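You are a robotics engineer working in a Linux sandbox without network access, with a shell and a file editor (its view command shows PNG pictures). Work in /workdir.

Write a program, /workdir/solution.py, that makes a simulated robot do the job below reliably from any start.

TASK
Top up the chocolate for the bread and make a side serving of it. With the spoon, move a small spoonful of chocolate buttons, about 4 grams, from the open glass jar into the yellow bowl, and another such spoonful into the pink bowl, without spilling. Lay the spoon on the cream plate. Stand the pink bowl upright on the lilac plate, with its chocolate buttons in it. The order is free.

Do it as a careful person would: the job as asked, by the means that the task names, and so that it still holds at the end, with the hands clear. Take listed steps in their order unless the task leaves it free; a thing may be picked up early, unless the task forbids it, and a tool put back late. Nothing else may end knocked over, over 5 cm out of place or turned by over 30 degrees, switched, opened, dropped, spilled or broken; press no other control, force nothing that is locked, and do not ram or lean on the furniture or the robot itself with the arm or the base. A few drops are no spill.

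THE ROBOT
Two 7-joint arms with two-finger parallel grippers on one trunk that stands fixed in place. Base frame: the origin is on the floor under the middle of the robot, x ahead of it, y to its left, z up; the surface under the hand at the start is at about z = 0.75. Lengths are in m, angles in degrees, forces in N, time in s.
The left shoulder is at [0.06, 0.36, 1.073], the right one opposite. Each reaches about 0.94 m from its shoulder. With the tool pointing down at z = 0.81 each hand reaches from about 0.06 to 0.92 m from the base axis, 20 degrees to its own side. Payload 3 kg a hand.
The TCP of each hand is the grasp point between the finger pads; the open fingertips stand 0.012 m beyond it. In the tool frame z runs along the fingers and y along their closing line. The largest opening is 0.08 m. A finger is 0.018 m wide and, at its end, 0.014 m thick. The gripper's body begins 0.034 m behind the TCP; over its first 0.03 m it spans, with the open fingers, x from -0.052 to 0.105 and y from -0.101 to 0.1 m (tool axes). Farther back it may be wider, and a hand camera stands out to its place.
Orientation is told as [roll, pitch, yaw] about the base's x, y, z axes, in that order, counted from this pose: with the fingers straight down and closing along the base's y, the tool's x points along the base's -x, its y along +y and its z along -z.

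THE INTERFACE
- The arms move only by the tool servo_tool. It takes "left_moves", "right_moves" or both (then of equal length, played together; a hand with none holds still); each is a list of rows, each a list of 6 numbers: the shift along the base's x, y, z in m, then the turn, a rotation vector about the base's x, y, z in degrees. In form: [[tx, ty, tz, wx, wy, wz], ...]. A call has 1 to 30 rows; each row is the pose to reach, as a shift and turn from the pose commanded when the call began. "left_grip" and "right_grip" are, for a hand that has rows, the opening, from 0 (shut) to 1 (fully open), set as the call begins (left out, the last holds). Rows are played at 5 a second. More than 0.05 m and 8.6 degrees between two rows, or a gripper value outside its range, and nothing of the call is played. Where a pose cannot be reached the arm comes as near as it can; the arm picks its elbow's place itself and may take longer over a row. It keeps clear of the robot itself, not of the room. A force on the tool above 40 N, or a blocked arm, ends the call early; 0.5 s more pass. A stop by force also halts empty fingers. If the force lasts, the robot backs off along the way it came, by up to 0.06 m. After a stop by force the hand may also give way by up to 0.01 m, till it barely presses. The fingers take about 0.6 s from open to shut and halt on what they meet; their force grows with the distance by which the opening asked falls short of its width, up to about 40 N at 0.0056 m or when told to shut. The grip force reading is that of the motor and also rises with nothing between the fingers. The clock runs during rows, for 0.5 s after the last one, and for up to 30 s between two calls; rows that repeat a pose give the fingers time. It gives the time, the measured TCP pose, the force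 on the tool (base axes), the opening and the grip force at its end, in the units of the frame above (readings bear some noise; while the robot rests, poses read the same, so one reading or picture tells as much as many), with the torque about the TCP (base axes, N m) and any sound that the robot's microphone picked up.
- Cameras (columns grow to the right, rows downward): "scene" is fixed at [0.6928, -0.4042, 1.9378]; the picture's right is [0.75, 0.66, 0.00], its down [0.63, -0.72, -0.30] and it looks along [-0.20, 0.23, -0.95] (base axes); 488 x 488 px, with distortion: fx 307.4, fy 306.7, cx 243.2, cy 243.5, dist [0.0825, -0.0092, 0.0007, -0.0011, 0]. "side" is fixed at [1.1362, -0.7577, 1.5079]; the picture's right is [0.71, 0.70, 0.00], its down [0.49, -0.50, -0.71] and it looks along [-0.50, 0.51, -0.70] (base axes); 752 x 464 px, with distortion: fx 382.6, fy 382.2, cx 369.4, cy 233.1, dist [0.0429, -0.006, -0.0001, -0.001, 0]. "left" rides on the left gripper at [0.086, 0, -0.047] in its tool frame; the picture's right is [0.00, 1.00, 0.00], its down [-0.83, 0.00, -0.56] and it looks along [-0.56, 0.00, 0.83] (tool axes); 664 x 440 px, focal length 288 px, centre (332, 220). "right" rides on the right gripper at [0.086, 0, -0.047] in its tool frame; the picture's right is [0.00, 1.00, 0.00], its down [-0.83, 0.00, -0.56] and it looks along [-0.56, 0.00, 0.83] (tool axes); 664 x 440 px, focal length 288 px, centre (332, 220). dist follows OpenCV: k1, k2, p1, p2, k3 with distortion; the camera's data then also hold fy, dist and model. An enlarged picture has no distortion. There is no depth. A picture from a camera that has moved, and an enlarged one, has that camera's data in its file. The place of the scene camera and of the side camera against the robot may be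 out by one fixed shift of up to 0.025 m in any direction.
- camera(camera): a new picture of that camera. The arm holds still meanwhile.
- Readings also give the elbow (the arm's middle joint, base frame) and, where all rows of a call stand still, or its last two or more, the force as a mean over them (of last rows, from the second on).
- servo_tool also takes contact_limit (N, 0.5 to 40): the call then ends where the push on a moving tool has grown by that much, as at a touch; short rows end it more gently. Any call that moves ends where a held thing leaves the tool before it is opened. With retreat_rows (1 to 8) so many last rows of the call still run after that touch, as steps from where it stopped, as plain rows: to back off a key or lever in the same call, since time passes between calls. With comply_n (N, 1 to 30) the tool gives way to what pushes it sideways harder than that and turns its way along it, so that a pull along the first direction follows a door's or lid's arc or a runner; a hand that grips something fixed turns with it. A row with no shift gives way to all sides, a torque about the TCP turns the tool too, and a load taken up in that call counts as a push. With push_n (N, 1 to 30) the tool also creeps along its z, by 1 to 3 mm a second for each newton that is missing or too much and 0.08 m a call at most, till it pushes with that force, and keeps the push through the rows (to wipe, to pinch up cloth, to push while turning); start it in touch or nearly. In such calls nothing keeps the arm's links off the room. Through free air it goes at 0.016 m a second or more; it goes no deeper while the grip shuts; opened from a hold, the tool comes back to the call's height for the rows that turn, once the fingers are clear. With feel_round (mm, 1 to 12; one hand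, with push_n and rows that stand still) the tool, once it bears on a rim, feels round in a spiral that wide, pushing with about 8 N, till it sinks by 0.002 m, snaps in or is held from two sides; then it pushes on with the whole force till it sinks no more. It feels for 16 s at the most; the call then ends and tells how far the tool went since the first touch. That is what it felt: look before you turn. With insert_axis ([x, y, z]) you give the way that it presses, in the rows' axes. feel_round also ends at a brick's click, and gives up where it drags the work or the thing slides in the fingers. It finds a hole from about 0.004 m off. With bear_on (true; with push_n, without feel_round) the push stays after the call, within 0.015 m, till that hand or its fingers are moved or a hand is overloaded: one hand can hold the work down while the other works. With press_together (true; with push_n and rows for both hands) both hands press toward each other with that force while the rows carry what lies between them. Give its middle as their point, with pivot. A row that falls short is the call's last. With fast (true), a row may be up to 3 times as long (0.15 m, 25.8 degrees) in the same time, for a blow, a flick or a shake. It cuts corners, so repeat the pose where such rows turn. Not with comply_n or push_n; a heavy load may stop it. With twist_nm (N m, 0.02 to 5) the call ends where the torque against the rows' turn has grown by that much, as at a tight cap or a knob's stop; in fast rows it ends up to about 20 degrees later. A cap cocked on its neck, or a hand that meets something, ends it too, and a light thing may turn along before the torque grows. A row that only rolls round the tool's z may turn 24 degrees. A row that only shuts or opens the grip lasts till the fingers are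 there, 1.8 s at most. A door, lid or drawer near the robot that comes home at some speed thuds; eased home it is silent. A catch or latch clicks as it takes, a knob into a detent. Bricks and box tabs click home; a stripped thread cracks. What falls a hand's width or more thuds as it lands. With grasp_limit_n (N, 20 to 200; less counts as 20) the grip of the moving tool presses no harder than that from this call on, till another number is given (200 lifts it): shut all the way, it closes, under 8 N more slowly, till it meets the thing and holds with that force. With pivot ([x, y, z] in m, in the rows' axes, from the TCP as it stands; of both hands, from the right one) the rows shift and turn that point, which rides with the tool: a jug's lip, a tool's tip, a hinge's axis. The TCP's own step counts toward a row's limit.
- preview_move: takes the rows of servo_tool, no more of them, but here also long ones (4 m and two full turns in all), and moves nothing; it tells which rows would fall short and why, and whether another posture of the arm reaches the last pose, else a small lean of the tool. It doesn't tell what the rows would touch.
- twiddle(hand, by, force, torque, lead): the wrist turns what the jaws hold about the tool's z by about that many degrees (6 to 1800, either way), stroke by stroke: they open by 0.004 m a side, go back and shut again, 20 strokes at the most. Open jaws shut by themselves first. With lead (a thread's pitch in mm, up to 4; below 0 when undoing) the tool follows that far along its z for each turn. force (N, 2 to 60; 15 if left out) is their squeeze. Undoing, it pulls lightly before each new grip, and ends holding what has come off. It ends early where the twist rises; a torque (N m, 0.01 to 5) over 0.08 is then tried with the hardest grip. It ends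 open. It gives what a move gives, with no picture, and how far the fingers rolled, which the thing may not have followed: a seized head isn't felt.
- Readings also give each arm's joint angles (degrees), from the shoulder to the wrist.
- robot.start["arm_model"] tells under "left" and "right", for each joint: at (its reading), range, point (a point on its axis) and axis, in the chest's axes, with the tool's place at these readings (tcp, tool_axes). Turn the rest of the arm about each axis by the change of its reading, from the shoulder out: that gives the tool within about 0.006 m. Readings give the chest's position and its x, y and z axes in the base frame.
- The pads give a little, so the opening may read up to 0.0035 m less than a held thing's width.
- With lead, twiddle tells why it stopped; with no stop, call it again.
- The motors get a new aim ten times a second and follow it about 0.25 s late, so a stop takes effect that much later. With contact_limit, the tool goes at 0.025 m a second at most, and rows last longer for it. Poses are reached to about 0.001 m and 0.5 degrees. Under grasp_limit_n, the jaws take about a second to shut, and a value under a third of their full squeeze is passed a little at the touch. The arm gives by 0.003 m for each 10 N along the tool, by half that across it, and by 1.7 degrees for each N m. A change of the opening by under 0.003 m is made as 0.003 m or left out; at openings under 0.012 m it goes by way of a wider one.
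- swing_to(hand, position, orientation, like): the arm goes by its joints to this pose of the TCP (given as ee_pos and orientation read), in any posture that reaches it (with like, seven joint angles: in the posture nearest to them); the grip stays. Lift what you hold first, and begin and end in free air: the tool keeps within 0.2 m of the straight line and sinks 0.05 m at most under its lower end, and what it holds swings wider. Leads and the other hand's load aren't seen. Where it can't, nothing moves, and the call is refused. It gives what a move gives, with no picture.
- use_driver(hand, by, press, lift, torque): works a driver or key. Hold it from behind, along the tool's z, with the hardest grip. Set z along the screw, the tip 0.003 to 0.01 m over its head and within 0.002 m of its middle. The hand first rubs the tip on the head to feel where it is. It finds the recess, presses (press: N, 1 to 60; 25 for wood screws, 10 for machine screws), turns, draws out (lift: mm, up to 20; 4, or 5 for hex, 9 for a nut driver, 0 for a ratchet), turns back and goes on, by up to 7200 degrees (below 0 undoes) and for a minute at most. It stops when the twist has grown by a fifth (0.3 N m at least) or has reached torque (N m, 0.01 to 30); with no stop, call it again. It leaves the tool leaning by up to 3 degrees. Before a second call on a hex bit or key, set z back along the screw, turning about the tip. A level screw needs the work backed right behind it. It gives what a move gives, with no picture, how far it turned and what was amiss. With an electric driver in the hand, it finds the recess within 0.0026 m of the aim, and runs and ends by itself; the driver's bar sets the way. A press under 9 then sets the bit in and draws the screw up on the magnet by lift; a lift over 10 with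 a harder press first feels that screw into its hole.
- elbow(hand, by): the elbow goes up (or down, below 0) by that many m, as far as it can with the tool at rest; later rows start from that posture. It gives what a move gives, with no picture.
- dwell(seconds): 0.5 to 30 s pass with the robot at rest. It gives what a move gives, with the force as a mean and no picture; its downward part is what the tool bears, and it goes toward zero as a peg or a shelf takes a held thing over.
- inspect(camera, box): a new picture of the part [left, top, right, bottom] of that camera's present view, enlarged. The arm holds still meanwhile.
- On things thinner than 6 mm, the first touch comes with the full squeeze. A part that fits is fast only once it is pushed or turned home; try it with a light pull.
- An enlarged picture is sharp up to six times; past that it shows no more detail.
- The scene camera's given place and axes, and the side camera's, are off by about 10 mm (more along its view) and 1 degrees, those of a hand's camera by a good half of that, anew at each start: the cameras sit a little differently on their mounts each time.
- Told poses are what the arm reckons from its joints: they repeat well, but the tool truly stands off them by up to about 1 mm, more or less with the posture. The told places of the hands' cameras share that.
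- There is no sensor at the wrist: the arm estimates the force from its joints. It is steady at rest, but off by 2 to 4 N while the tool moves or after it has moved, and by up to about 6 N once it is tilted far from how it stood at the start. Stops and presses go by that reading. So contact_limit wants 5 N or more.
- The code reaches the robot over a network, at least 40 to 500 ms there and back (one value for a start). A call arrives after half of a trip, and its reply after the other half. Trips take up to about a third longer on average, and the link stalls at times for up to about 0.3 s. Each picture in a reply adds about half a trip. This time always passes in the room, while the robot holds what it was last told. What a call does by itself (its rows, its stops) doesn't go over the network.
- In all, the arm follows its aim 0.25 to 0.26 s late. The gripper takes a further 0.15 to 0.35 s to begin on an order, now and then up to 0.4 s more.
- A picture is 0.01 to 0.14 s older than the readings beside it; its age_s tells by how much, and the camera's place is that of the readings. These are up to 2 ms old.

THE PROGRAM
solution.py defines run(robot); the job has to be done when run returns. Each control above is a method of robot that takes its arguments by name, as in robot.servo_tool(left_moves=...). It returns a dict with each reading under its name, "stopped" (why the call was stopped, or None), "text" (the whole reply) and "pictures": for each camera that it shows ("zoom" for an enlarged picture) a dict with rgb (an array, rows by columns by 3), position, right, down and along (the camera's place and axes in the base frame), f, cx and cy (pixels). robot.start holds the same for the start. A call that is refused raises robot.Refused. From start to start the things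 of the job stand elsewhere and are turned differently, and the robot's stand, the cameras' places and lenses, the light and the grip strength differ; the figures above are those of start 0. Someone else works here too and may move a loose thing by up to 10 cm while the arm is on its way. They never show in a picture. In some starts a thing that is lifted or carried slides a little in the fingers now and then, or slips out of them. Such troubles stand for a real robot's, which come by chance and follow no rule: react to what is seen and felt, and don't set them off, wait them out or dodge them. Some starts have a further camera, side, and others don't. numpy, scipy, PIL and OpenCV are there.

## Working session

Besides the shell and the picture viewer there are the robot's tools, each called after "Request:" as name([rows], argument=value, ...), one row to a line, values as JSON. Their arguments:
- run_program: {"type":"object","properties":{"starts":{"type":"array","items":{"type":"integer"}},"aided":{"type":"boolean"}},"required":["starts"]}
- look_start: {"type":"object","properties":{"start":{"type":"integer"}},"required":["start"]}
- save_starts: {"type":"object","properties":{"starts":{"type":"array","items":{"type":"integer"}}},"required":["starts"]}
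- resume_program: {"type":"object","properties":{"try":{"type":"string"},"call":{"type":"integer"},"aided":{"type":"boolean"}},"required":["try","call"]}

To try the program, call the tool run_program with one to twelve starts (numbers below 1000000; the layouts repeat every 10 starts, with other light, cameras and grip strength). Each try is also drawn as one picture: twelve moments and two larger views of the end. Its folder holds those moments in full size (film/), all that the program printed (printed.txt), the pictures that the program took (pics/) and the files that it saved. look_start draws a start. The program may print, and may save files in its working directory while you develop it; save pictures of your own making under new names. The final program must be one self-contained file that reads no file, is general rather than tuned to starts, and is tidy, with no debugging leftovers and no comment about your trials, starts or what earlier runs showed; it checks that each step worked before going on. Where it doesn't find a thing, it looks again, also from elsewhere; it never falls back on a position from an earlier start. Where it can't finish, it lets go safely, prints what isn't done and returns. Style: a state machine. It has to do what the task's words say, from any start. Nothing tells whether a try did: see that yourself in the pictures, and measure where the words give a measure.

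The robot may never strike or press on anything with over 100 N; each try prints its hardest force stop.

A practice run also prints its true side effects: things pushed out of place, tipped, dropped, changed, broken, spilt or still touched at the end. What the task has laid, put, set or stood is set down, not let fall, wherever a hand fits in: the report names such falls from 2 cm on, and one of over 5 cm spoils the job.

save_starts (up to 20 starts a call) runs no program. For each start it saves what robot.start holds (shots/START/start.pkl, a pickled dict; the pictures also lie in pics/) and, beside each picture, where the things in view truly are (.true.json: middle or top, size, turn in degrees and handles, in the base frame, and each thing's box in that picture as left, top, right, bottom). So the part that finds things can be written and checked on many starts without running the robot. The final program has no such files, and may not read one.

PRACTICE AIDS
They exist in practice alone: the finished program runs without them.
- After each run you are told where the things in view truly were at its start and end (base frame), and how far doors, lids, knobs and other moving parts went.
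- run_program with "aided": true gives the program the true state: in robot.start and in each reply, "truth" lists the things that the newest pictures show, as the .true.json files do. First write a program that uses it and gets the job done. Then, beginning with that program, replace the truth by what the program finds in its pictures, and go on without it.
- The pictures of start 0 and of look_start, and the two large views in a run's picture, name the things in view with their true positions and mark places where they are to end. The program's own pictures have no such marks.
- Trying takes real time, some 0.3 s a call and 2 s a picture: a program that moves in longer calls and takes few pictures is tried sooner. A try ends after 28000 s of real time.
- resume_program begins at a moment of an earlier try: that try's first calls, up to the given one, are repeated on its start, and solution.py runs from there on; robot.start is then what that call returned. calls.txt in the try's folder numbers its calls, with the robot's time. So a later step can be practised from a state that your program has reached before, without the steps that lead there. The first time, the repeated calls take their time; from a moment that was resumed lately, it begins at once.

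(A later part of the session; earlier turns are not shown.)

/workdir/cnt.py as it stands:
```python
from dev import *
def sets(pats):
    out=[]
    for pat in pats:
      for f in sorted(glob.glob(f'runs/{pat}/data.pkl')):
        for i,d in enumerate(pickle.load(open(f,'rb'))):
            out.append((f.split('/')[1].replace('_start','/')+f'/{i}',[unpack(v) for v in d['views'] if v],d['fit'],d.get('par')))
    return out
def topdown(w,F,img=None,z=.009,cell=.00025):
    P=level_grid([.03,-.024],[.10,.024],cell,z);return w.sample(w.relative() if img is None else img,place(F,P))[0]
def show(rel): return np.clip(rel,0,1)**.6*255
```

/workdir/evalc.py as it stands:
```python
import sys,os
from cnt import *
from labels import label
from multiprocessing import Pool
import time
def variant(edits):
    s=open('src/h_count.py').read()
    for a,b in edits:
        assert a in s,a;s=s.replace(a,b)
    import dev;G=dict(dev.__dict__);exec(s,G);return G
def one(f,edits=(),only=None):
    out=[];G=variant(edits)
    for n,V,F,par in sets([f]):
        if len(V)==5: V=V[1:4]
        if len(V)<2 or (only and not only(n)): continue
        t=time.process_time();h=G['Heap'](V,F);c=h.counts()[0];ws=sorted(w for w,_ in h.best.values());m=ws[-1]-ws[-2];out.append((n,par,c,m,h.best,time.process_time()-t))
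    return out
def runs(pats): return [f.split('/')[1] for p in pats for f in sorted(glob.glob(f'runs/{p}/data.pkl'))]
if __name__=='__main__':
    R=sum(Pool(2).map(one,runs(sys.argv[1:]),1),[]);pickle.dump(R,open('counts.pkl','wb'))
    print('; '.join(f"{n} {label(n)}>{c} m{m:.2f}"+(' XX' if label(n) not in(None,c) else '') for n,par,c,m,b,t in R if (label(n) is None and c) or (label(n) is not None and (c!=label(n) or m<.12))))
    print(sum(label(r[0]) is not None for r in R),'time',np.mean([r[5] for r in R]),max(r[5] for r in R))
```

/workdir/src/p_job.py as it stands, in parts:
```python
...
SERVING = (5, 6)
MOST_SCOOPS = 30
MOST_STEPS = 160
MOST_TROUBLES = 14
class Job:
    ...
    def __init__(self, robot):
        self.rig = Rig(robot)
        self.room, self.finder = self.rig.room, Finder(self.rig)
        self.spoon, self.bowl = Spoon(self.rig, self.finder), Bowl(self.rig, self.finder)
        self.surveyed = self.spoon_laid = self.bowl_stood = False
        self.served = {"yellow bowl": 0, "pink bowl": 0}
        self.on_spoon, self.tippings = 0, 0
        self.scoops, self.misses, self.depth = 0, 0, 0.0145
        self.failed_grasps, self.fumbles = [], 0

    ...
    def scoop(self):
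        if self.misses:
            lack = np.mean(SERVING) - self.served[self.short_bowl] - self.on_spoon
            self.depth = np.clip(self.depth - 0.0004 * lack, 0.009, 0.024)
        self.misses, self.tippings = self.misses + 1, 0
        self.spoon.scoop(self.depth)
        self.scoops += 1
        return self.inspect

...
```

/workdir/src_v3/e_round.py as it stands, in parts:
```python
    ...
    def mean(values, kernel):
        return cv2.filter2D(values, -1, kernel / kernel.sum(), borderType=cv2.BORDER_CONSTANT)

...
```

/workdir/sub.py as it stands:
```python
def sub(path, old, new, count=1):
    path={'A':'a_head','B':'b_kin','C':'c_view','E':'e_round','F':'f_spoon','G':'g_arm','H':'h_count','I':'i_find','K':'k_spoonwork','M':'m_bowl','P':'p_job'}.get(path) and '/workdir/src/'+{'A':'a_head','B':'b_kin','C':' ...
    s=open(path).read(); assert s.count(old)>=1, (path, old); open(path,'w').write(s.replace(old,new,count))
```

```bash
cd /workdir && python - <<'E'
from sub import sub
sub('P','self.scoops, self.misses, self.depth = 0, 0, 0.0145','self.scoops, self.misses, self.depth = 0, 0, FIRST_DEPTH')
sub('P','''MOST_SCOOPS = 30
''','''# How high over the table the spoon's tip goes through the jar at first, and how much lower for each button more.
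FIRST_DEPTH, DEPTH_PER_BUTTON = 0.0168, 0.00032
MOST_SCOOPS = 30
''')
sub('P','''        if self.misses:
            lack = np.mean(SERVING) - self.served[self.short_bowl] - self.on_spoon
            self.depth = np.clip(self.depth - 0.0004 * lack, 0.009, 0.024)
''','''        if self.scoops:
            lack = np.mean(SERVING) - self.served[self.short_bowl] - self.on_spoon
            self.depth = np.clip(self.depth - DEPTH_PER_BUTTON * lack, 0.009, 0.024)
''')
E
./ex.sh full && cat src/i_find.py src/m_bowl.py
```

```text
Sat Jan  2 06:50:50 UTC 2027


OVERVIEWS = [("left", 0.55, 0.24), ("right", 0.62, -0.28), ("right", 0.80, -0.35), ("left", 0.72, 0.35),
             ("left", 0.50, 0.00), ("right", 0.42, -0.25), ("left", 0.40, 0.40), ("right", 0.72, -0.02)]
SPOON_ON_TABLE = (0.005, 0.005, 0.0005, 1.0, 0.5, 3.0)


class Finder:
    """Finds and measures things with the hands' cameras, and notes them in the room."""

    def __init__(self, rig):
        self.rig, self.room = rig, rig.room
        self.ruled_out = {name: [] for name in KINDS}
        self.doubted = {name: [] for name in KINDS}

    def doubts(self, view, name):
        """Whether a view speaks against a thing's noted place; one that twice proved right all the same stands."""
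        centre = self.room.things[name]
        if sum(span(centre, old) < 0.008 for old in self.doubted[name]) >= 2 or not has_moved(view, name, centre):
            return False
        self.doubted[name].append(centre)
        return True

    def go_and_see(self, target, distance, aside=0.0, dips=(85, 72, 60)):
        """Bring a camera over a point, an empty hand's if one can get there; gives that arm, or None."""
        for arm in sorted((self.rig.left, self.rig.right), key=lambda arm: (len(arm.load), span(arm.chain.shoulder, target))):
            azimuth = bearing(target - arm.chain.shoulder) + aside
            sights = [(distance, azimuth + by, dip) for dip in dips for by in (0, -40, 40)]
            if not arm.laden and arm.aim(target, sights, aside=0.7 * distance if len(arm.load) else 0.0):
                return arm
        return None

    def overviews(self, near=None):
        """Wide views of the table, one after another, beginning near a place."""
        stands = OVERVIEWS if near is None else sorted(OVERVIEWS, key=lambda stand: span(stand[1:], near))
        for side, x, y in stands:
            arm = getattr(self.rig, side)
            if not arm.laden and arm.aim(np.array([x, y, self.room.table]), [(0.52, 0, 80), (0.52, 0, 65), (0.45, 0, 55)]):
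                yield arm.look()

    def search(self, names, near=None):
        """Look over the table till each of the things is seen, and note their rough places."""
        best = {name: (0.0, None) for name in names}
        for view in self.overviews(near):
            for name in names:
                if name == "spoon":
                    found, score = spot_spoon(view, self.room.table)
                else:
                    found, score = spot_round(view, name, self.room.table, avoid=self.ruled_out[name])
                if found is not None:
                    pixel = view.project(found[:3, 3] if name == "spoon" else found)
                    score -= 0.25 * np.abs((pixel - view.middle) / view.middle).max() ** 2
                    best[name] = max(best[name], (score, found), key=lambda entry: entry[0])
            if min(score for score, _ in best.values()) > 0.7:
                break
        for name, (score, found) in best.items():
            if score < 0.35:
                raise Trouble(f"the {name} is not to be seen")
            if name == "spoon":
                self.room.spoon = found
            else:
                self.room.things[name] = found

    def measure(self, arm, name):
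        """Measure a round thing's rim from where the camera is now, note its place, and tell whether that worked."""
        view, near = arm.look(), self.room.things[name]
        rough, score = spot_round(view, name, near[2], near - 0.06, near + 0.06, self.ruled_out[name])
        if score < 0.35:
            return False
        rims = [trace_rim(view, name, rough, 0.016)]
        if rims[0].support < 0.6 and span(near, rough) < 0.03:
            rims.append(trace_rim(view, name, near, 0.006))
        rim = max(rims, key=lambda rim: rim.support)
        sure = rim.support > 0.3 and abs(rim.radius - KINDS[name].radius) < 0.003
        if sure or span(near, rough) > 0.03:
            self.room.things[name] = rim.centre if sure else rough
        return sure

    def locate(self, name):
        """Measure a round thing from above; where it isn't found, search for it and try again."""
        for attempt in range(6):
            near = self.room.things[name]
            arm = self.go_and_see(near + UP * KINDS[name].height, 0.24 + 0.06 * (attempt % 2), 50 * (attempt % 2))
            if arm and self.measure(arm, name):
                if span(near, self.room.things[name]) < 0.05:
                    return self.room.things[name]
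            elif attempt % 2:
                self.ruled_out[name] = [near] if attempt == 3 else []
                self.search([name], near)
        raise Trouble(f"the {name} can't be measured")

    def calibrate(self, arm, name):
        """Work out how the camera sits on the hand, from views of one rim from several sides."""
        for _ in range(3):
            near, rims = self.room.things[name], []
            azimuth, used = bearing(near - arm.chain.shoulder), []
            for distance, aside, dip in ((0.16, 0.0, 88), (0.16, 0.07, 88), (0.2, -0.1, 88), (0.16, -0.07, 88), (0.19, 0.05, 62)):
                turns = sorted(range(-180, 180, 20), key=lambda by: abs(by) / 10 - min([abs(wrap(by - old)) for old in used] + [100]))
                rim_middle = near + UP * KINDS[name].height
                if not arm.go(camera_pose(rim_middle + flat(azimuth + by + 90) * aside, distance, azimuth + by, dip) for by in turns):
                    continue
                used.append(bearing(arm.pose[:3, 1]) - 90 - azimuth)
                view = arm.look()
                rough, score = spot_round(view, name, near[2], near - 0.03, near + 0.03)
                rim = trace_rim(view, name, rough, 0.016, 0.004)
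                if score > 0.35 and rim.support > 0.3:
                    rims.append(rim)
                    near = rim.centre if len(rims) == 1 else near
            if len(rims) >= 3:
                mount, centre, misfit = fit_mount(rims, name, near)
                if misfit < 0.0012:
                    arm.mount, self.room.things[name] = mount, np.r_[centre[:2], self.room.table]
                    return
            self.ruled_out[name] = [] if rims else [near]
            self.search([name], near)
        raise Trouble(f"the {arm.side} camera can't be set up")

    def measure_spoon(self, arm):
        """Measure the lying spoon from where the camera is now, note its pose, and tell whether that worked."""
        room, near = self.room, self.room.spoon[:3, 3]
        rough, score = spot_spoon(arm.look(), room.table, near - 0.05, near + 0.05)
        guesses = [room.spoon] + [rough] * (score > 0.5)
        view, fits = arm.look(guesses[-1][:3, 3], 0.135), []
        for guess in guesses:
            for settle in (room.lying, room.resting):
                start = settle(guess[:3, 3], bearing(guess[:3, 0]))
                if settle == room.lying or start[2, 3] > room.table + 0.002:
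                    spoon, score = fit_spoon([view], start, SPOON_ON_TABLE)
                    fits.append((score, settle(spoon[:3, 3], bearing(spoon[:3, 0]))))
        score, spoon = max(fits, key=lambda fit: fit[0])
        if score > 0.14:
            room.spoon = spoon
        return score > 0.14

    def locate_spoon(self):
        """Measure the lying spoon from above; where it isn't found, search for it and try again."""
        for attempt in range(5):
            near = self.room.spoon[:3, 3]
            arm = self.go_and_see(near, 0.27 + 0.05 * (attempt % 2), 50 * (attempt % 2))
            if arm and self.measure_spoon(arm):
                return self.room.spoon
            self.search(["spoon"], near)
        raise Trouble("the spoon can't be measured")


BOWL_POINTS = np.array([radius * flat(angle) + UP * height for angle in range(0, 360, 20)
                        for radius, height in ((0.024, 0.0), (0.042, 0.008), (0.055, 0.025), (0.062, 0.051))])


def rim_grasp(azimuth, flip):
    """The tool's pose, from the bowl's foot, with the fingers along both sides of its wall."""
    spin = turn("z", azimuth)
    return pose(spin @ [0.055, 0.0, 0.035], spin @ turn("y", 15.5) @ turn("z", 90 + flip) @ TOOL_DOWN)


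class Bowl:
    """Handles the pink bowl; hold is its pose in the frame of the tool that has it."""

    def __init__(self, rig, finder):
        self.rig, self.room, self.finder = rig, rig.room, finder
        self.arm, self.hold = None, None

    @property
    def pose(self):
        return self.arm.pose @ self.hold

    @property
    def gripped(self):
        return 0.0012 < self.arm.gap < 0.008

    def check_grip(self):
        if not self.gripped:
            raise Trouble("the pink bowl is not in the fingers")

    def let_go(self):
        """Open the fingers, note about where the bowl is left, and draw the hand back."""
        arm, foot = self.arm, self.pose[:3, 3]
        arm.grip(0.02)
        on_plate = span(foot, self.room.things["lilac plate"]) < 0.04
        self.room.things["pink bowl"] = np.r_[foot[:2], self.room.table + PLATE_FLOOR * on_plate]
        self.arm, arm.load, arm.laden = None, np.zeros((0, 3)), False
        arm.send(between(arm.pose, shifted(arm.pose, -0.06 * arm.pose[:3, 2]), 0.01))
        arm.grip(0.08)

    def way(self, arm, joints, bowl, hold, foot, room=JOINT_ROOM):
        """The tool's poses that carry the bowl upright, and no higher than need be, to over a place; or None."""
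        tool, heading = np.linalg.inv(hold), bearing(bowl[:3, 0])
        body = np.r_[BOWL_POINTS, place(tool, HAND_POINTS)]
        for height in (0.035, 0.065, 0.13):
            options = []
            for by in sorted(range(-120, 121, 20), key=abs):
                start = pose(np.r_[bowl[:2, 3], self.room.table + height], bowl[:3, :3])
                end = pose(np.r_[foot[:2], start[2, 3]], turn("z", heading + by))
                down = pose(foot, end[:3, :3])
                free = self.room.clearance(place(down @ tool, HAND_POINTS), but=("pink bowl",))
                if free < 0.005 or any(self.room.clearance(place(step, body), but=("pink bowl",)) < 0.012
                                       for step in between(start, end)):
                    continue
                ease = arm.ease(joints, [step @ tool for step in through([bowl, start, end, down], 0.05, 12.0)], 0.0)
                if ease >= room:
                    options.append((min(ease, 15.0) + 500 * min(free, 0.02) - abs(by) / 100, by, [start @ tool, end @ tool]))
                    if options[-1][0] > 23.0:
                        break
            if options:
                return max(options)[2]
        return None

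    def choose_grasp(self, foot):
        """An arm, its grasp and its posture by which the bowl can be taken and brought to a place."""
        bowl, options = pose(self.room.things["pink bowl"]), []
        for arm in (self.rig.right, self.rig.left):
            for grasp in (rim_grasp(azimuth, flip) for azimuth in range(0, 360, 20) for flip in (0, 180)):
                goal = bowl @ grasp
                fingers = np.concatenate([box_corners(*box) for box in finger_boxes(0.03)])
                free = self.room.clearance(place(goal, np.r_[HAND_POINTS, fingers]), but=("pink bowl",))
                joints = arm.posture(goal, 0.004, whole=False) if free > 0.004 else None
                ease = -1.0 if joints is None else arm.ease(joints, between(goal, shifted(goal, 0.17 * UP)), 0.0)
                if ease > JOINT_ROOM:
                    options.append((min(ease, 20.0) + 1000 * min(free, 0.015) + 30 * (arm is self.rig.right), arm, grasp, joints))
        for _, arm, grasp, joints in sorted(options, key=lambda option: -option[0]):
            if self.way(arm, joints, bowl, np.linalg.inv(grasp), foot):
                return arm, grasp, joints
        raise Trouble("the pink bowl can't be brought to the lilac plate")

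    def pick(self, foot):
        """Take the bowl by its rim, to bring it to a place; tells whether it was still there."""
        arm, grasp, joints = self.choose_grasp(foot)
        goal = pose(self.room.things["pink bowl"]) @ grasp
        arm.hover(goal, joints, shifted(goal, 0.07 * UP))
        if self.finder.doubts(arm.look(), "pink bowl"):
            return False
        arm.move(shifted(goal, -0.04 * goal[:3, 2]), 0.015, opening=0.03)
        if self.finder.doubts(arm.look(), "pink bowl"):
            return False
        arm.move(goal, 0.004, contact_limit=7)
        arm.grip(0.0)
        arm.grip(0.0)
        self.arm, self.hold = arm, np.linalg.inv(grasp)
        arm.load, arm.laden = place(self.hold, BOWL_POINTS), True
        del self.room.things["pink bowl"]
        self.check_grip()
        arm.move(shifted(goal, 0.02 * UP), 0.004)
        self.check_grip()
        return True

    def way_to(self, foot):
        return self.way(self.arm, self.arm.joints, self.pose, self.hold, foot, 0.0)

    def free_place(self):
        """The nearest place on bare table to which the bowl can be brought, or None."""
        spots = level_grid(WORK_LOW, WORK_HIGH, 0.02, self.room.table).reshape(-1, 3)
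        spots = spots[self.room.on_table(spots[:, None] + BOWL_POINTS[::4])]
        outline = BOWL_POINTS * [1, 1, 0] + 0.016 * UP
        free = [spot for spot in spots if self.room.clearance(spot + outline) > 0.015]
        free.sort(key=lambda spot: span(spot, self.pose[:3, 3]))
        return next((spot for spot in free[:40] if self.way_to(spot)), None)

    def stand(self, foot, plate=None):
        """Carry the bowl to a place and set it down; tells whether the plate there, if any, was still there."""
        arm, way = self.arm, self.way_to(foot)
        if way is None:
            raise Trouble("there is no free way for the pink bowl")
        arm.move(way[0], 0.008)
        arm.move(way[1], 0.015, 4.0)
        for height in (self.pose[2, 3] - foot[2], 0.014):
            arm.move(shifted(arm.pose, UP * (foot[2] + height - self.pose[2, 3])), 0.005, contact_limit=8)
            self.check_grip()
            if plate and self.finder.doubts(arm.look(), plate):
                return False
        self.set_down(0.028)
        return True

    def set_down(self, by):
        """Lower the bowl till it touches, by so far at the most, and let go."""
        touched = self.arm.send(between(self.arm.pose, shifted(self.arm.pose, -by * UP), 0.0006), contact_limit=6)
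        if not touched:
            raise Trouble("the pink bowl touched nothing")
        self.let_go()

    def look_for(self, plate):
        """Hold the bowl aside, so that the camera sees round the plate's old place, and measure the plate."""
        arm = self.arm
        arm.move(shifted(arm.pose, UP * (self.room.table + 0.13 - self.pose[2, 3])), 0.01)
        for _ in range(3):
            centre = self.room.things[plate]
            way = between(arm.pose, shifted(arm.pose, (centre - place(arm.pose, CAMERA_AT)) * [1, 1, 0]), 0.015)
            while way and arm.ease(arm.joints, way) < JOINT_ROOM:
                way.pop()
            arm.send([arm.pose] + way)
            self.check_grip()
            if self.finder.measure(arm, plate):
                return
            if span(centre, self.room.things[plate]) < 0.015:
                self.finder.search([plate], centre)

    def on_plate(self):
        """Look whether the bowl stands upright in the middle of the lilac plate."""
        bowl, plate = self.finder.locate("pink bowl"), self.room.things["lilac plate"]
        if span(bowl, plate) > 0.022:
            return False
        arm = self.finder.go_and_see(plate, 0.3, dips=(48, 58))
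        if arm is None:
            raise Trouble("the pink bowl can't be looked at")
        view = arm.look()
        view.hide(bowl + BOWL_POINTS)
        return not self.finder.doubts(view, "lilac plate")
```

Request:
run_program(starts=[110,111,113,115,118,119], aided=true)

```text
start 110: the program ran to its end; ended at 523 s after 261 calls; force stops 0; side effects: none; picture: runs/022_start110/film.png
truly, at the start (base frame, m): spoon middle [0.529, 0.21, 0.759], turned 92.0 degrees; glass jar middle [0.648, 0.356, 0.804], turned 43.0 degrees; yellow bowl middle [0.664, -0.089, 0.775], turned 168.0 degrees; pink bowl middle [0.392, -0.055, 0.775], turned 50.0 degrees; plate middle [0.453, -0.373, 0.759], turned 118.0 degrees; plate middle [0.891, -0.424, 0.759], turned -126.0 degrees; chocolate chip middle [0.661, -0.107, 0.759], turned 109.0 degrees; chocolate chip middle [0.643, -0.085, 0.759], turned 130.0 degrees; chocolate chip middle [0.657, -0.094, 0.759], turned 165.0 degrees; chocolate chip middle [0.644, -0.075, 0.762], turned 54.0 degrees; chocolate chip middle [0.649, -0.058, 0.773], turned -127.0 degrees; chocolate chip middle [0.656, -0.077, 0.759], turned -134.0 degrees; chocolate chip middle [0.643, -0.064, 0.759], turned 89.0 degrees; chocolate chip middle [0.656, -0.065, 0.769], turned -35.0 degrees; chocolate chip middle [0.678, -0.102, 0.759], turned 168.0 degrees; chocolate chip middle [0.666, -0.085, 0.759], turned 80.0 degrees
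truly, at the end (base frame, m): spoon middle [0.429, -0.367, 0.772], turned -15.0 degrees; glass jar middle [0.648, 0.352, 0.804], turned 43.0 degrees; yellow bowl middle [0.664, -0.089, 0.775], turned 168.0 degrees; pink bowl middle [0.89, -0.425, 0.785], turned 170.0 degrees; plate middle [0.453, -0.373, 0.759], turned 118.0 degrees; plate middle [0.891, -0.424, 0.759], turned -126.0 degrees
truly, parts that move: kitchen scale tare button slides from 0 (shut) to 2 (open) mm: -0 at the start, -0 to -0 on the way, -0 at the end
Done: the yellow bowl got about 3.5 g
Done: the pink bowl got about 3.5 g
Done: laying the spoon on the cream plate
Done: standing the pink bowl on the lilac plate

start 111: the program ran to its end; ended at 528 s after 245 calls; force stops 0; side effects: none; picture: runs/022_start111/film.png
truly, at the start (base frame, m): spoon middle [0.406, 0.185, 0.759], turned -21.0 degrees; glass jar middle [0.64, 0.45, 0.804], turned 99.0 degrees; yellow bowl middle [0.606, 0.036, 0.775], turned -90.0 degrees; pink bowl middle [0.353, 0.005, 0.775], turned 24.0 degrees; plate middle [0.435, -0.343, 0.759], turned -14.0 degrees; plate middle [0.851, -0.228, 0.759], turned 88.0 degrees; chocolate chip middle [0.74, 0.123, 0.777], turned -166.0 degrees; chocolate chip middle [0.756, 0.128, 0.777], turned 117.0 degrees; chocolate chip middle [0.751, 0.121, 0.779], turned -147.0 degrees; chocolate chip middle [0.773, 0.161, 0.765], turned 127.0 degrees; chocolate chip middle [0.772, 0.136, 0.777], turned 97.0 degrees; chocolate chip middle [0.725, 0.108, 0.766], turned 155.0 degrees; chocolate chip middle [0.763, 0.118, 0.777], turned 141.0 degrees; chocolate chip middle [0.753, 0.106, 0.777], turned 18.0 degrees; chocolate chip middle [0.602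, 0.067, 0.76], turned -33.0 degrees; chocolate chip middle [0.742, 0.097, 0.777], turned 84.0 degrees
truly, at the end (base frame, m): spoon middle [0.413, -0.337, 0.772], turned -15.0 degrees; glass jar middle [0.64, 0.447, 0.804], turned 99.0 degrees; yellow bowl middle [0.606, 0.036, 0.775], turned -90.0 degrees; pink bowl middle [0.852, -0.228, 0.785], turned -75.0 degrees; plate middle [0.435, -0.343, 0.759], turned -14.0 degrees; plate middle [0.851, -0.228, 0.759], turned 88.0 degrees
Done: the yellow bowl got about 3.5 g
Done: the pink bowl got about 4.2 g
Done: laying the spoon on the cream plate
Done: standing the pink bowl on the lilac plate

start 113: the program ran to its end; ended at 468 s after 227 calls; force stops 0; side effects: none; picture: runs/022_start113/film.png
truly, at the start (base frame, m): spoon middle [0.465, 0.255, 0.759], turned -113.0 degrees; glass jar middle [0.59, 0.331, 0.804], turned 104.0 degrees; yellow bowl middle [0.467, 0.053, 0.775], turned -36.0 degrees; pink bowl middle [0.345, -0.225, 0.775], turned 123.0 degrees; plate middle [0.555, -0.167, 0.759], turned 16.0 degrees; plate middle [0.739, -0.453, 0.759], turned -98.0 degrees; chocolate chip middle [0.477, 0.068, 0.759], turned -95.0 degrees; chocolate chip middle [0.726, -0.153, 0.765], turned -29.0 degrees; chocolate chip middle [0.459, 0.07, 0.759], turned -36.0 degrees; chocolate chip middle [0.475, 0.054, 0.759], turned -39.0 degrees; chocolate chip middle [0.755, -0.155, 0.777], turned 10.0 degrees; chocolate chip middle [0.484, 0.04, 0.759], turned -74.0 degrees; chocolate chip middle [0.74, 0.023, 0.777], turned -166.0 degrees; chocolate chip middle [0.463, 0.05, 0.759], turned -124.0 degrees; chocolate chip middle [0.44, 0.068, 0.76], turned 21.0 degrees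; chocolate chip middle [0.48, 0.031, 0.762], turned -150.0 degrees
truly, at the end (base frame, m): spoon middle [0.531, -0.16, 0.772], turned -15.0 degrees; glass jar middle [0.59, 0.33, 0.804], turned 104.0 degrees; yellow bowl middle [0.467, 0.053, 0.775], turned -36.0 degrees; pink bowl middle [0.737, -0.454, 0.785], turned 143.0 degrees; plate middle [0.555, -0.167, 0.759], turned 16.0 degrees; plate middle [0.739, -0.453, 0.759], turned -98.0 degrees
Done: the yellow bowl got about 4.2 g
Done: the pink bowl got about 3.5 g
Done: laying the spoon on the cream plate
Done: standing the pink bowl on the lilac plate

start 115: the program ran to its end; ended at 636 s after 324 calls; force stops 0; side effects: none; picture: runs/022_start115/film.png
truly, at the start (base frame, m): spoon middle [0.342, 0.181, 0.759], turned -79.0 degrees; glass jar middle [0.703, 0.314, 0.804], turned 52.0 degrees; yellow bowl middle [0.61, 0.012, 0.775], turned 59.0 degrees; pink bowl middle [0.388, -0.092, 0.775], turned -95.0 degrees; plate middle [0.458, -0.313, 0.759], turned 154.0 degrees; plate middle [0.767, -0.453, 0.759], turned 3.0 degrees; chocolate chip middle [0.74, 0.073, 0.777], turned -166.0 degrees; chocolate chip middle [0.756, 0.078, 0.777], turned 117.0 degrees; chocolate chip middle [0.751, 0.071, 0.779], turned -147.0 degrees; chocolate chip middle [0.772, 0.086, 0.777], turned 97.0 degrees; chocolate chip middle [0.763, 0.068, 0.777], turned 141.0 degrees; chocolate chip middle [0.773, 0.111, 0.765], turned 127.0 degrees; chocolate chip middle [0.753, 0.057, 0.777], turned 18.0 degrees; chocolate chip middle [0.773, 0.067, 0.779], turned 137.0 degrees; chocolate chip middle [0.725, 0.058, 0.766], turned 155.0 degrees; chocolate chip middle [0.742, 0.047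, 0.777], turned 85.0 degrees
truly, at the end (base frame, m): spoon middle [0.432, -0.306, 0.772], turned -15.0 degrees; glass jar middle [0.703, 0.314, 0.804], turned 52.0 degrees; yellow bowl middle [0.61, 0.012, 0.775], turned 59.0 degrees; pink bowl middle [0.767, -0.454, 0.785], turned -55.0 degrees; plate middle [0.459, -0.313, 0.759], turned 154.0 degrees; plate middle [0.767, -0.453, 0.759], turned 3.0 degrees
lay_spoon: the spoon is not in the fingers
Done: the yellow bowl got about 4.2 g
Done: the pink bowl got about 3.5 g
Done: laying the spoon on the cream plate
Done: standing the pink bowl on the lilac plate

start 118: the program ran to its end; ended at 529 s after 245 calls; force stops 0; side effects: none; picture: runs/022_start118/film.png
truly, at the start (base frame, m): spoon middle [0.373, 0.258, 0.759], turned 49.0 degrees; glass jar middle [0.582, 0.299, 0.804], turned -87.0 degrees; yellow bowl middle [0.556, -0.014, 0.775], turned -90.0 degrees; pink bowl middle [0.293, -0.049, 0.775], turned -49.0 degrees; plate middle [0.4, -0.367, 0.759], turned 43.0 degrees; plate middle [0.81, -0.365, 0.759], turned -64.0 degrees; chocolate chip middle [0.552, 0.017, 0.76], turned -33.0 degrees; chocolate chip middle [0.539, 0.002, 0.76], turned -25.0 degrees; chocolate chip middle [0.528, -0.003, 0.76], turned -50.0 degrees; chocolate chip middle [0.565, 0.003, 0.759], turned -90.0 degrees; chocolate chip middle [0.518, -0.025, 0.767], turned -122.0 degrees; chocolate chip middle [0.526, -0.022, 0.764], turned -18.0 degrees; chocolate chip middle [0.534, -0.027, 0.769], turned 67.0 degrees; chocolate chip middle [0.528, -0.034, 0.773], turned -26.0 degrees; chocolate chip middle [0.527, -0.014, 0.76], turned 175.0 degrees; chocolate chip middle [0.552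, -0.012, 0.759], turned -179.0 degrees
truly, at the end (base frame, m): spoon middle [0.421, -0.354, 0.772], turned -150.0 degrees; glass jar middle [0.582, 0.299, 0.804], turned -87.0 degrees; yellow bowl middle [0.556, -0.014, 0.775], turned -90.0 degrees; pink bowl middle [0.809, -0.364, 0.785], turned -129.0 degrees; plate middle [0.4, -0.367, 0.759], turned 43.0 degrees; plate middle [0.81, -0.365, 0.759], turned -64.0 degrees
Done: the yellow bowl got about 3.5 g
Done: the pink bowl got about 3.5 g
Done: laying the spoon on the cream plate
Done: standing the pink bowl on the lilac plate

start 119: the program ran to its end; ended at 633 s after 302 calls; force stops 0; side effects: none; picture: runs/022_start119/film.png
truly, at the start (base frame, m): spoon middle [0.317, 0.321, 0.759], turned 104.0 degrees; glass jar middle [0.592, 0.412, 0.804], turned 34.0 degrees; yellow bowl middle [0.454, -0.023, 0.775], turned 88.0 degrees; pink bowl middle [0.409, 0.129, 0.775], turned 179.0 degrees; plate middle [0.34, -0.28, 0.759], turned 37.0 degrees; plate middle [0.634, -0.408, 0.759], turned -52.0 degrees; lid middle [0.8, 0.45, 0.763], turned -90.0 degrees; chocolate chip middle [0.705, -0.105, 0.777], turned 10.0 degrees; chocolate chip middle [0.676, -0.103, 0.765], turned -29.0 degrees; chocolate chip middle [0.697, -0.07, 0.777], turned 155.0 degrees; chocolate chip middle [0.724, -0.111, 0.779], turned -80.0 degrees; chocolate chip middle [0.716, -0.104, 0.777], turned 96.0 degrees; chocolate chip middle [0.713, -0.09, 0.777], turned 98.0 degrees; chocolate chip middle [0.708, -0.079, 0.777], turned -22.0 degrees; chocolate chip middle [0.735, -0.122, 0.777], turned -63.0 degrees; chocolate chip middle [0.721, -0.081, 0.776], turned -49.0 degrees
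truly, at the end (base frame, m): spoon middle [0.317, -0.273, 0.772], turned -15.0 degrees; glass jar middle [0.592, 0.41, 0.804], turned 35.0 degrees; yellow bowl middle [0.454, -0.023, 0.775], turned 88.0 degrees; pink bowl middle [0.633, -0.408, 0.785], turned -180.0 degrees; plate middle [0.34, -0.28, 0.759], turned 37.0 degrees; plate middle [0.634, -0.408, 0.759], turned -52.0 degrees
Done: the yellow bowl got about 4.2 g
Done: the pink bowl got about 3.5 g
Done: laying the spoon on the cream plate
Done: standing the pink bowl on the lilac plate
```

```bash
cd /workdir && for d in runs/022_*; do echo $d $(grep -E "inspect|pour|counts" $d/log.txt | awk '{ if($2=="pour") printf "POUR "; else if($1=="counts") printf "%s%s%s",$2,$3,$4; else {for(i=1;i<=NF;i++) if($i=="d") printf "@%s ", $(i+1)} }'); done; grep -A14 "hand_back" runs/022_start115/log.txt | cut -c1-170; python ends.py '022*'; cat ends.py
```

```text
runs/022_start110 [0]@0.0168 [8]@0.0168 [4]@0.0176 [5]@0.0171 POUR [0]@0.0171 [2]@0.0154 [5]@0.0142 POUR [0]@0.0142
runs/022_start111 [0]@0.0168 [8]@0.0168 [3]@0.0176 [5]@0.0168 POUR [0]@0.0168 [6]@0.015 POUR [0]@0.015
runs/022_start113 [0]@0.0168 [9]@0.0168 [6]@0.0179 POUR [0]@0.0179 [5]@0.0162 POUR [0]@0.0162
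runs/022_start115 [0]@0.0168 [11]@0.0168 [8]@0.0186 [6]@0.0194 POUR [0]@0.0194 [3]@0.0176 [2]@0.0168 [4]@0.0157 [5]@0.0152 POUR [0]@0.0152
runs/022_start118 [0]@0.0168 [5]@0.0168 POUR [0]@0.0168 [4]@0.015 [4]@0.0146 [5]@0.0141 POUR [0]@0.0141
runs/022_start119 [0]@0.0168 [7]@0.0168 [8]@0.0173 [6]@0.0181 POUR [0]@0.0181 [4]@0.0163 [3]@0.0158 [5]@0.015 POUR [0]@0.015
469 inspect -> hand_back cpu 0.8 0 {'yellow bowl': 6, 'pink bowl': 5} slip [1.2, 0.3, -2.7, -1.2, -2.6, 0.2] d 0.0152 0.0027
495 hand_back -> choose cpu 2.4 right (0.014, 0) 0.0054
502 lay_spoon !! Trouble('the spoon is not in the fingers') 0.0796 0.0
514 recover -> choose cpu 0.0
   fit 1 0.18
   fit 1 0.21
   fit 1 0.17
   fit 1 0.21
   fit 1 0.21
   fit 1 0.23
   fit 1 0.18
   fit 1 0.22
535 fetch_spoon -> choose cpu 4.8 right (0.014, 0) 0.0053
   moved? cream plate False best 0.84 here 0.84 seen 0.55
   moved? cream plate False best 0.74 here 0.74 seen 0.49
   fit 1 0.21
from dev import *
ims=[]
for f in sorted(sum([glob.glob(f'runs/{p}/end.png') for p in sys.argv[1:]],[])):
    im=cv2.imread(f)[...,::-1];im=np.hstack([im[:,112:552],im[:,664+112:664+552]]);im=(255*(im/255)**.7).astype(np.uint8).copy();cv2.putText(im,f.split('/')[1],(4,20),0,.7,(255,0,0),2);ims.append(im)
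save('a',grid(ims,2))
```

View /workdir/v/a.png

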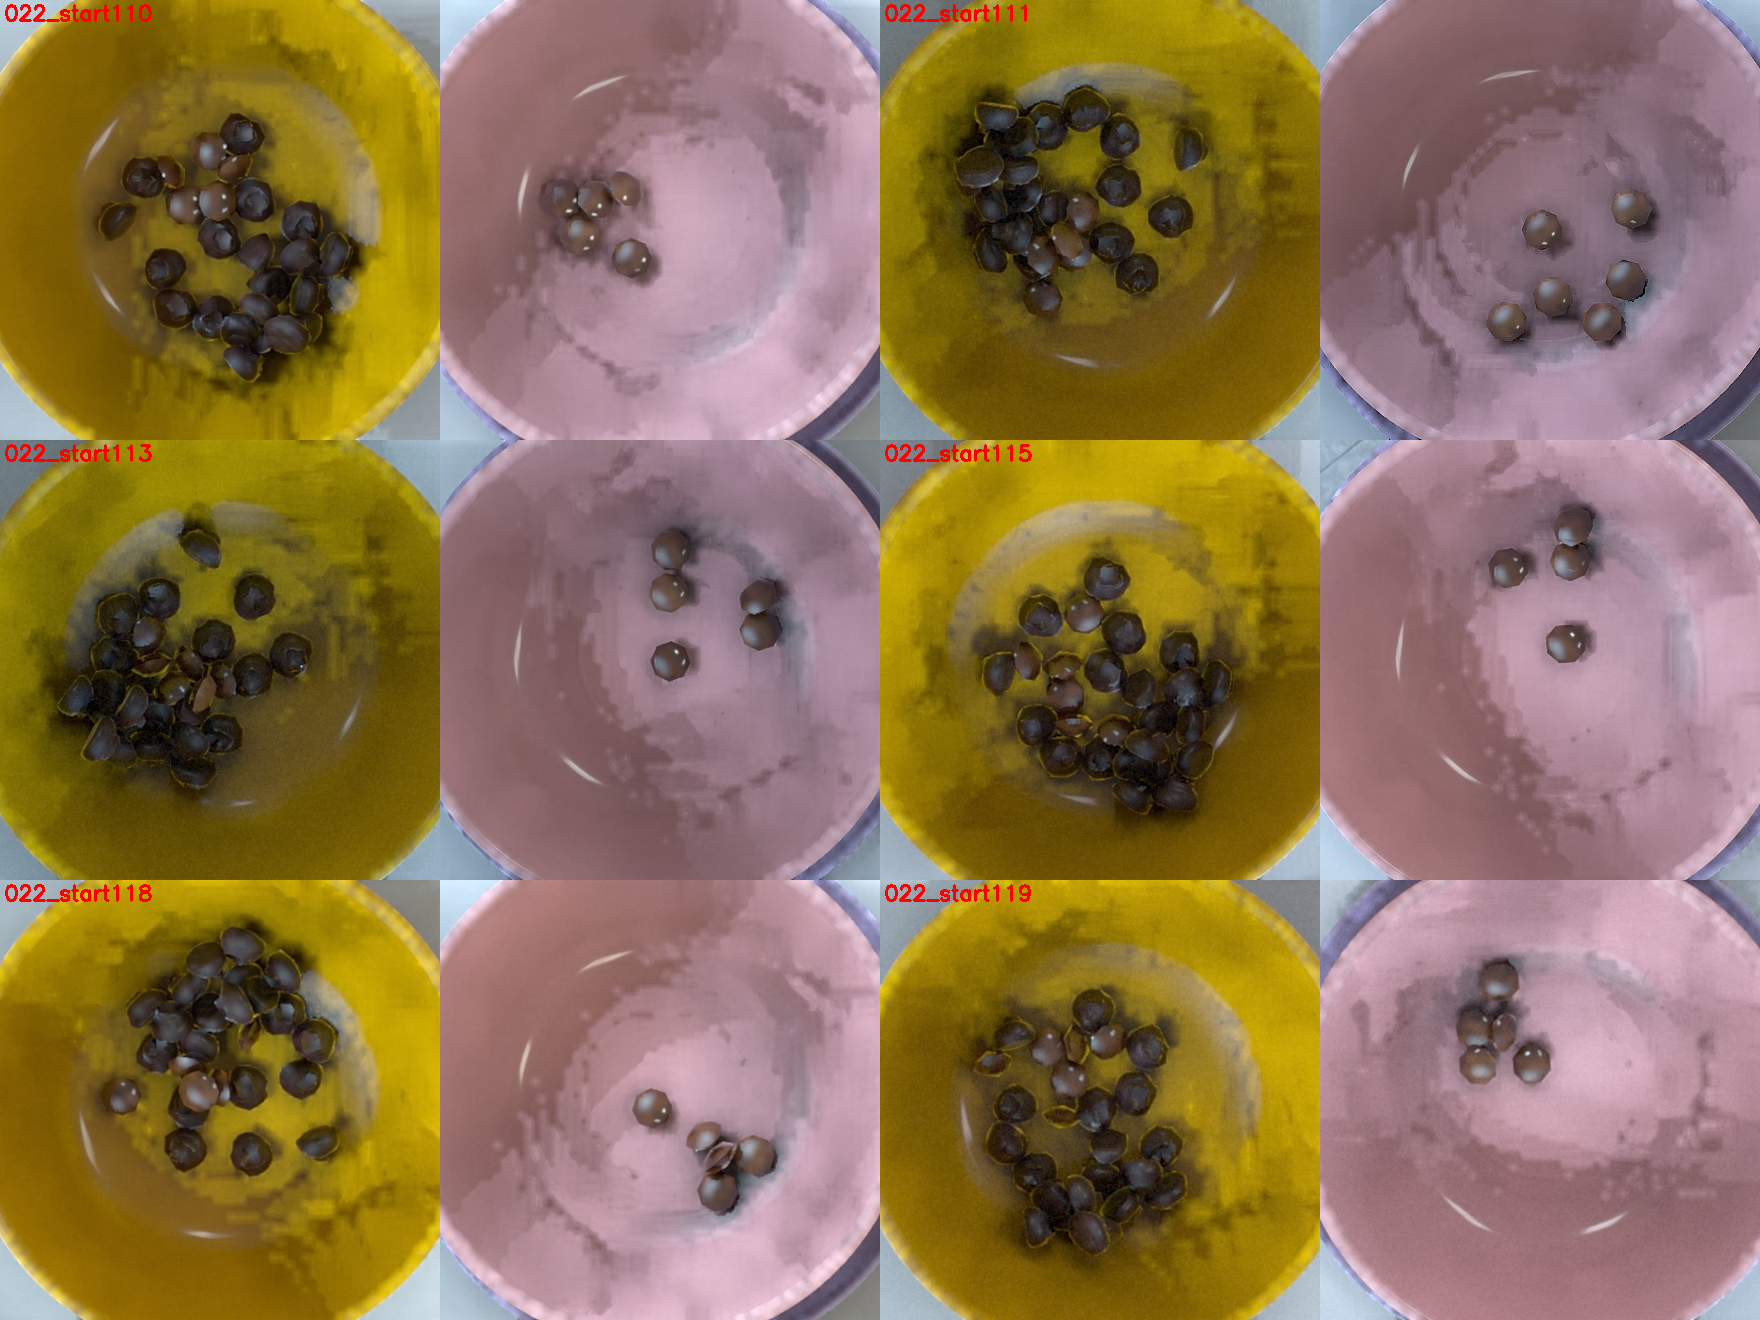

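```bash
cd /workdir && cat ov.py; export OMP_NUM_THREADS=1; python evalc.py '022*115' >/dev/null; python ov.py 022/115/7 022/115/8; grep -n "" runs/022_start115/calls.txt | awk '$0 ~ / (49[0-9]|50[0-9]|51[0-5])\.[0-9]/' | cut -c1-200 | head -20
```

```text
from cnt import *
from labels import label
R={r[0]:r for r in pickle.load(open('counts.pkl','rb'))}
A={s[0]:s for s in sets(sorted({n.split('/')[0]+'_start'+n.split('/')[1] for n in sys.argv[1:]}))};ims=[];size=270
for n in sys.argv[1:]:
    _,V,F,par=A[n];V=V[1:4] if len(V)==5 else V;c,m,best=R[n][2:5];B=best[c][1];mid=(B[:,:3].max(0)+B[:,:3].min(0))/2 if c else SPOON_HOLLOW
    rad=max(.018,np.ptp(B[:,0])/2+.009) if c else .03
    for i in range(3):
        if i>=len(V): ims.append(ims[-1]*0);continue
        w=V[i];s=HeapView(w,F);u=w.project(place(F,mid)).astype(int);r=int(rad/w.metres_per_pixel(place(F,mid)));k=size/2/r
        im=np.pad(w.relative(),((r,r),(r,r),(0,0)))[u[1]:u[1]+2*r,u[0]:u[0]+2*r];im=cv2.resize(show(im*1.3),(size,size),interpolation=cv2.INTER_CUBIC)
        if c:
            for j,p in enumerate(s.ellipses(B)[0][:,0]+complex(*s.corner)): cv2.putText(im,str(j+1),(int((p.real-u[0]+r)*k-4),int((p.imag-u[1]+r)*k+4)),0,.4,(0,255,0),1,cv2.LINE_AA)
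        if i==0: cv2.putText(im,f'{n} {label(n)}>{c} {m:.2f}',(2,16),0,.55,(255,0,0),2)
        ims.append(im)
save('a',grid(ims,6))
233:233 490.3 s servo_tool
234:234 492.5 s servo_tool
235:235 494.9 s servo_tool
236:236 496.3 s servo_tool
237:237 498.6 s swing_to
238:238 499.6 s servo_tool
239:239 501.8 s servo_tool
240:240 503.4 s servo_tool
241:241 505.4 s servo_tool
242:242 506.8 s servo_tool
243:243 509.0 s servo_tool
244:244 509.8 s servo_tool
245:245 511.4 s servo_tool
246:246 512.3 s servo_tool
247:247 513.9 s servo_tool
248:248 514.9 s servo_tool
```

View /workdir/v/a.png

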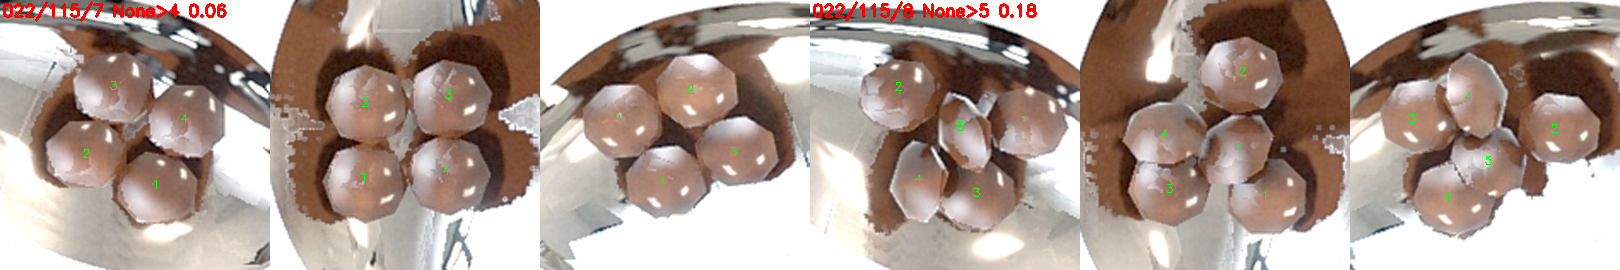

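```bash
cd /workdir && cat pic.py; grep -nE "pour|inspect|fetch_bowl|stand_bowl|check|lay_spoon" runs/022_start115/log.txt | tail -9 | cut -c1-120; python pic.py 022_start115 428 462 0.5
```

```text
from dev import *
def pics(run,t0,t1,kind=('left','right','zoom')):
    """pictures of a run taken between two robot times"""
    calls=[l.split() for l in open(f'runs/{run}/calls.txt') if l[0].isdigit()]
    shots=[float(c[1]) for c in calls if c[3] in('camera','inspect')]
    fs=[f[:-4] for f in sorted(glob.glob(f'runs/{run}/pics/*.png'),key=lambda f:int(f.split('/')[-1].split('_')[0])) if '/000_' not in f]
    assert len(fs)==len(shots),(len(fs),len(shots))
    return [(t,f) for t,f in zip(shots,fs) if t0<=t<=t1 and f.split('_')[-1] in kind]
def white(run,k): return View(loadpic(f'runs/{run}/pics/000_{k}')).white
if __name__=='__main__':
    run,t0,t1=sys.argv[1],float(sys.argv[2]),float(sys.argv[3]);sc=float(sys.argv[4]) if len(sys.argv)>4 else .6
    ims=[]
    for t,f in pics(run,t0,t1):
        im=cv2.resize(cv2.imread(f+'.png')[...,::-1],None,fx=sc,fy=sc,interpolation=cv2.INTER_AREA);cv2.putText(im,f'{t} '+f.split('/')[-1],(4,16),0,.5,(255,255,0),1);ims.append(im)
    save('a',grid(ims,int(2.6/sc)))
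59:423 scoop -> inspect cpu 0.6
62:436 inspect -> pour cpu 5.5 5 {'yellow bowl': 6, 'pink bowl': 0} slip [1.3, 0.4, -2.9, -1.0, -2.7, 0.1] d 0.0152 0.00
66:459 pour -> inspect cpu 0.4
69:469 inspect -> hand_back cpu 0.8 0 {'yellow bowl': 6, 'pink bowl': 5} slip [1.2, 0.3, -2.7, -1.2, -2.6, 0.2] d 0.0152
71:502 lay_spoon !! Trouble('the spoon is not in the fingers') 0.0796 0.0
88:556 lay_spoon -> choose cpu 2.3
91:580 fetch_bowl -> choose cpu 1.9
94:604 stand_bowl -> check cpu 0.4
100:613 check -> choose cpu 1.6
```

View /workdir/v/a.png

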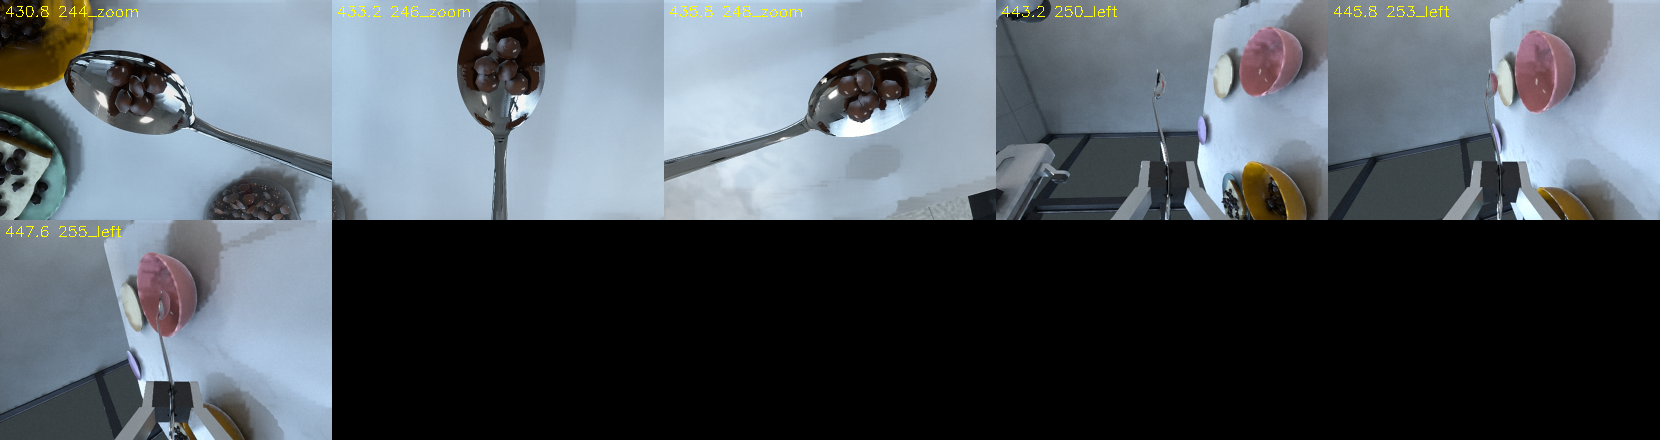

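```bash
cd /workdir && python pic.py 022_start115 460 625 0.5
```

```text
(no output)
```

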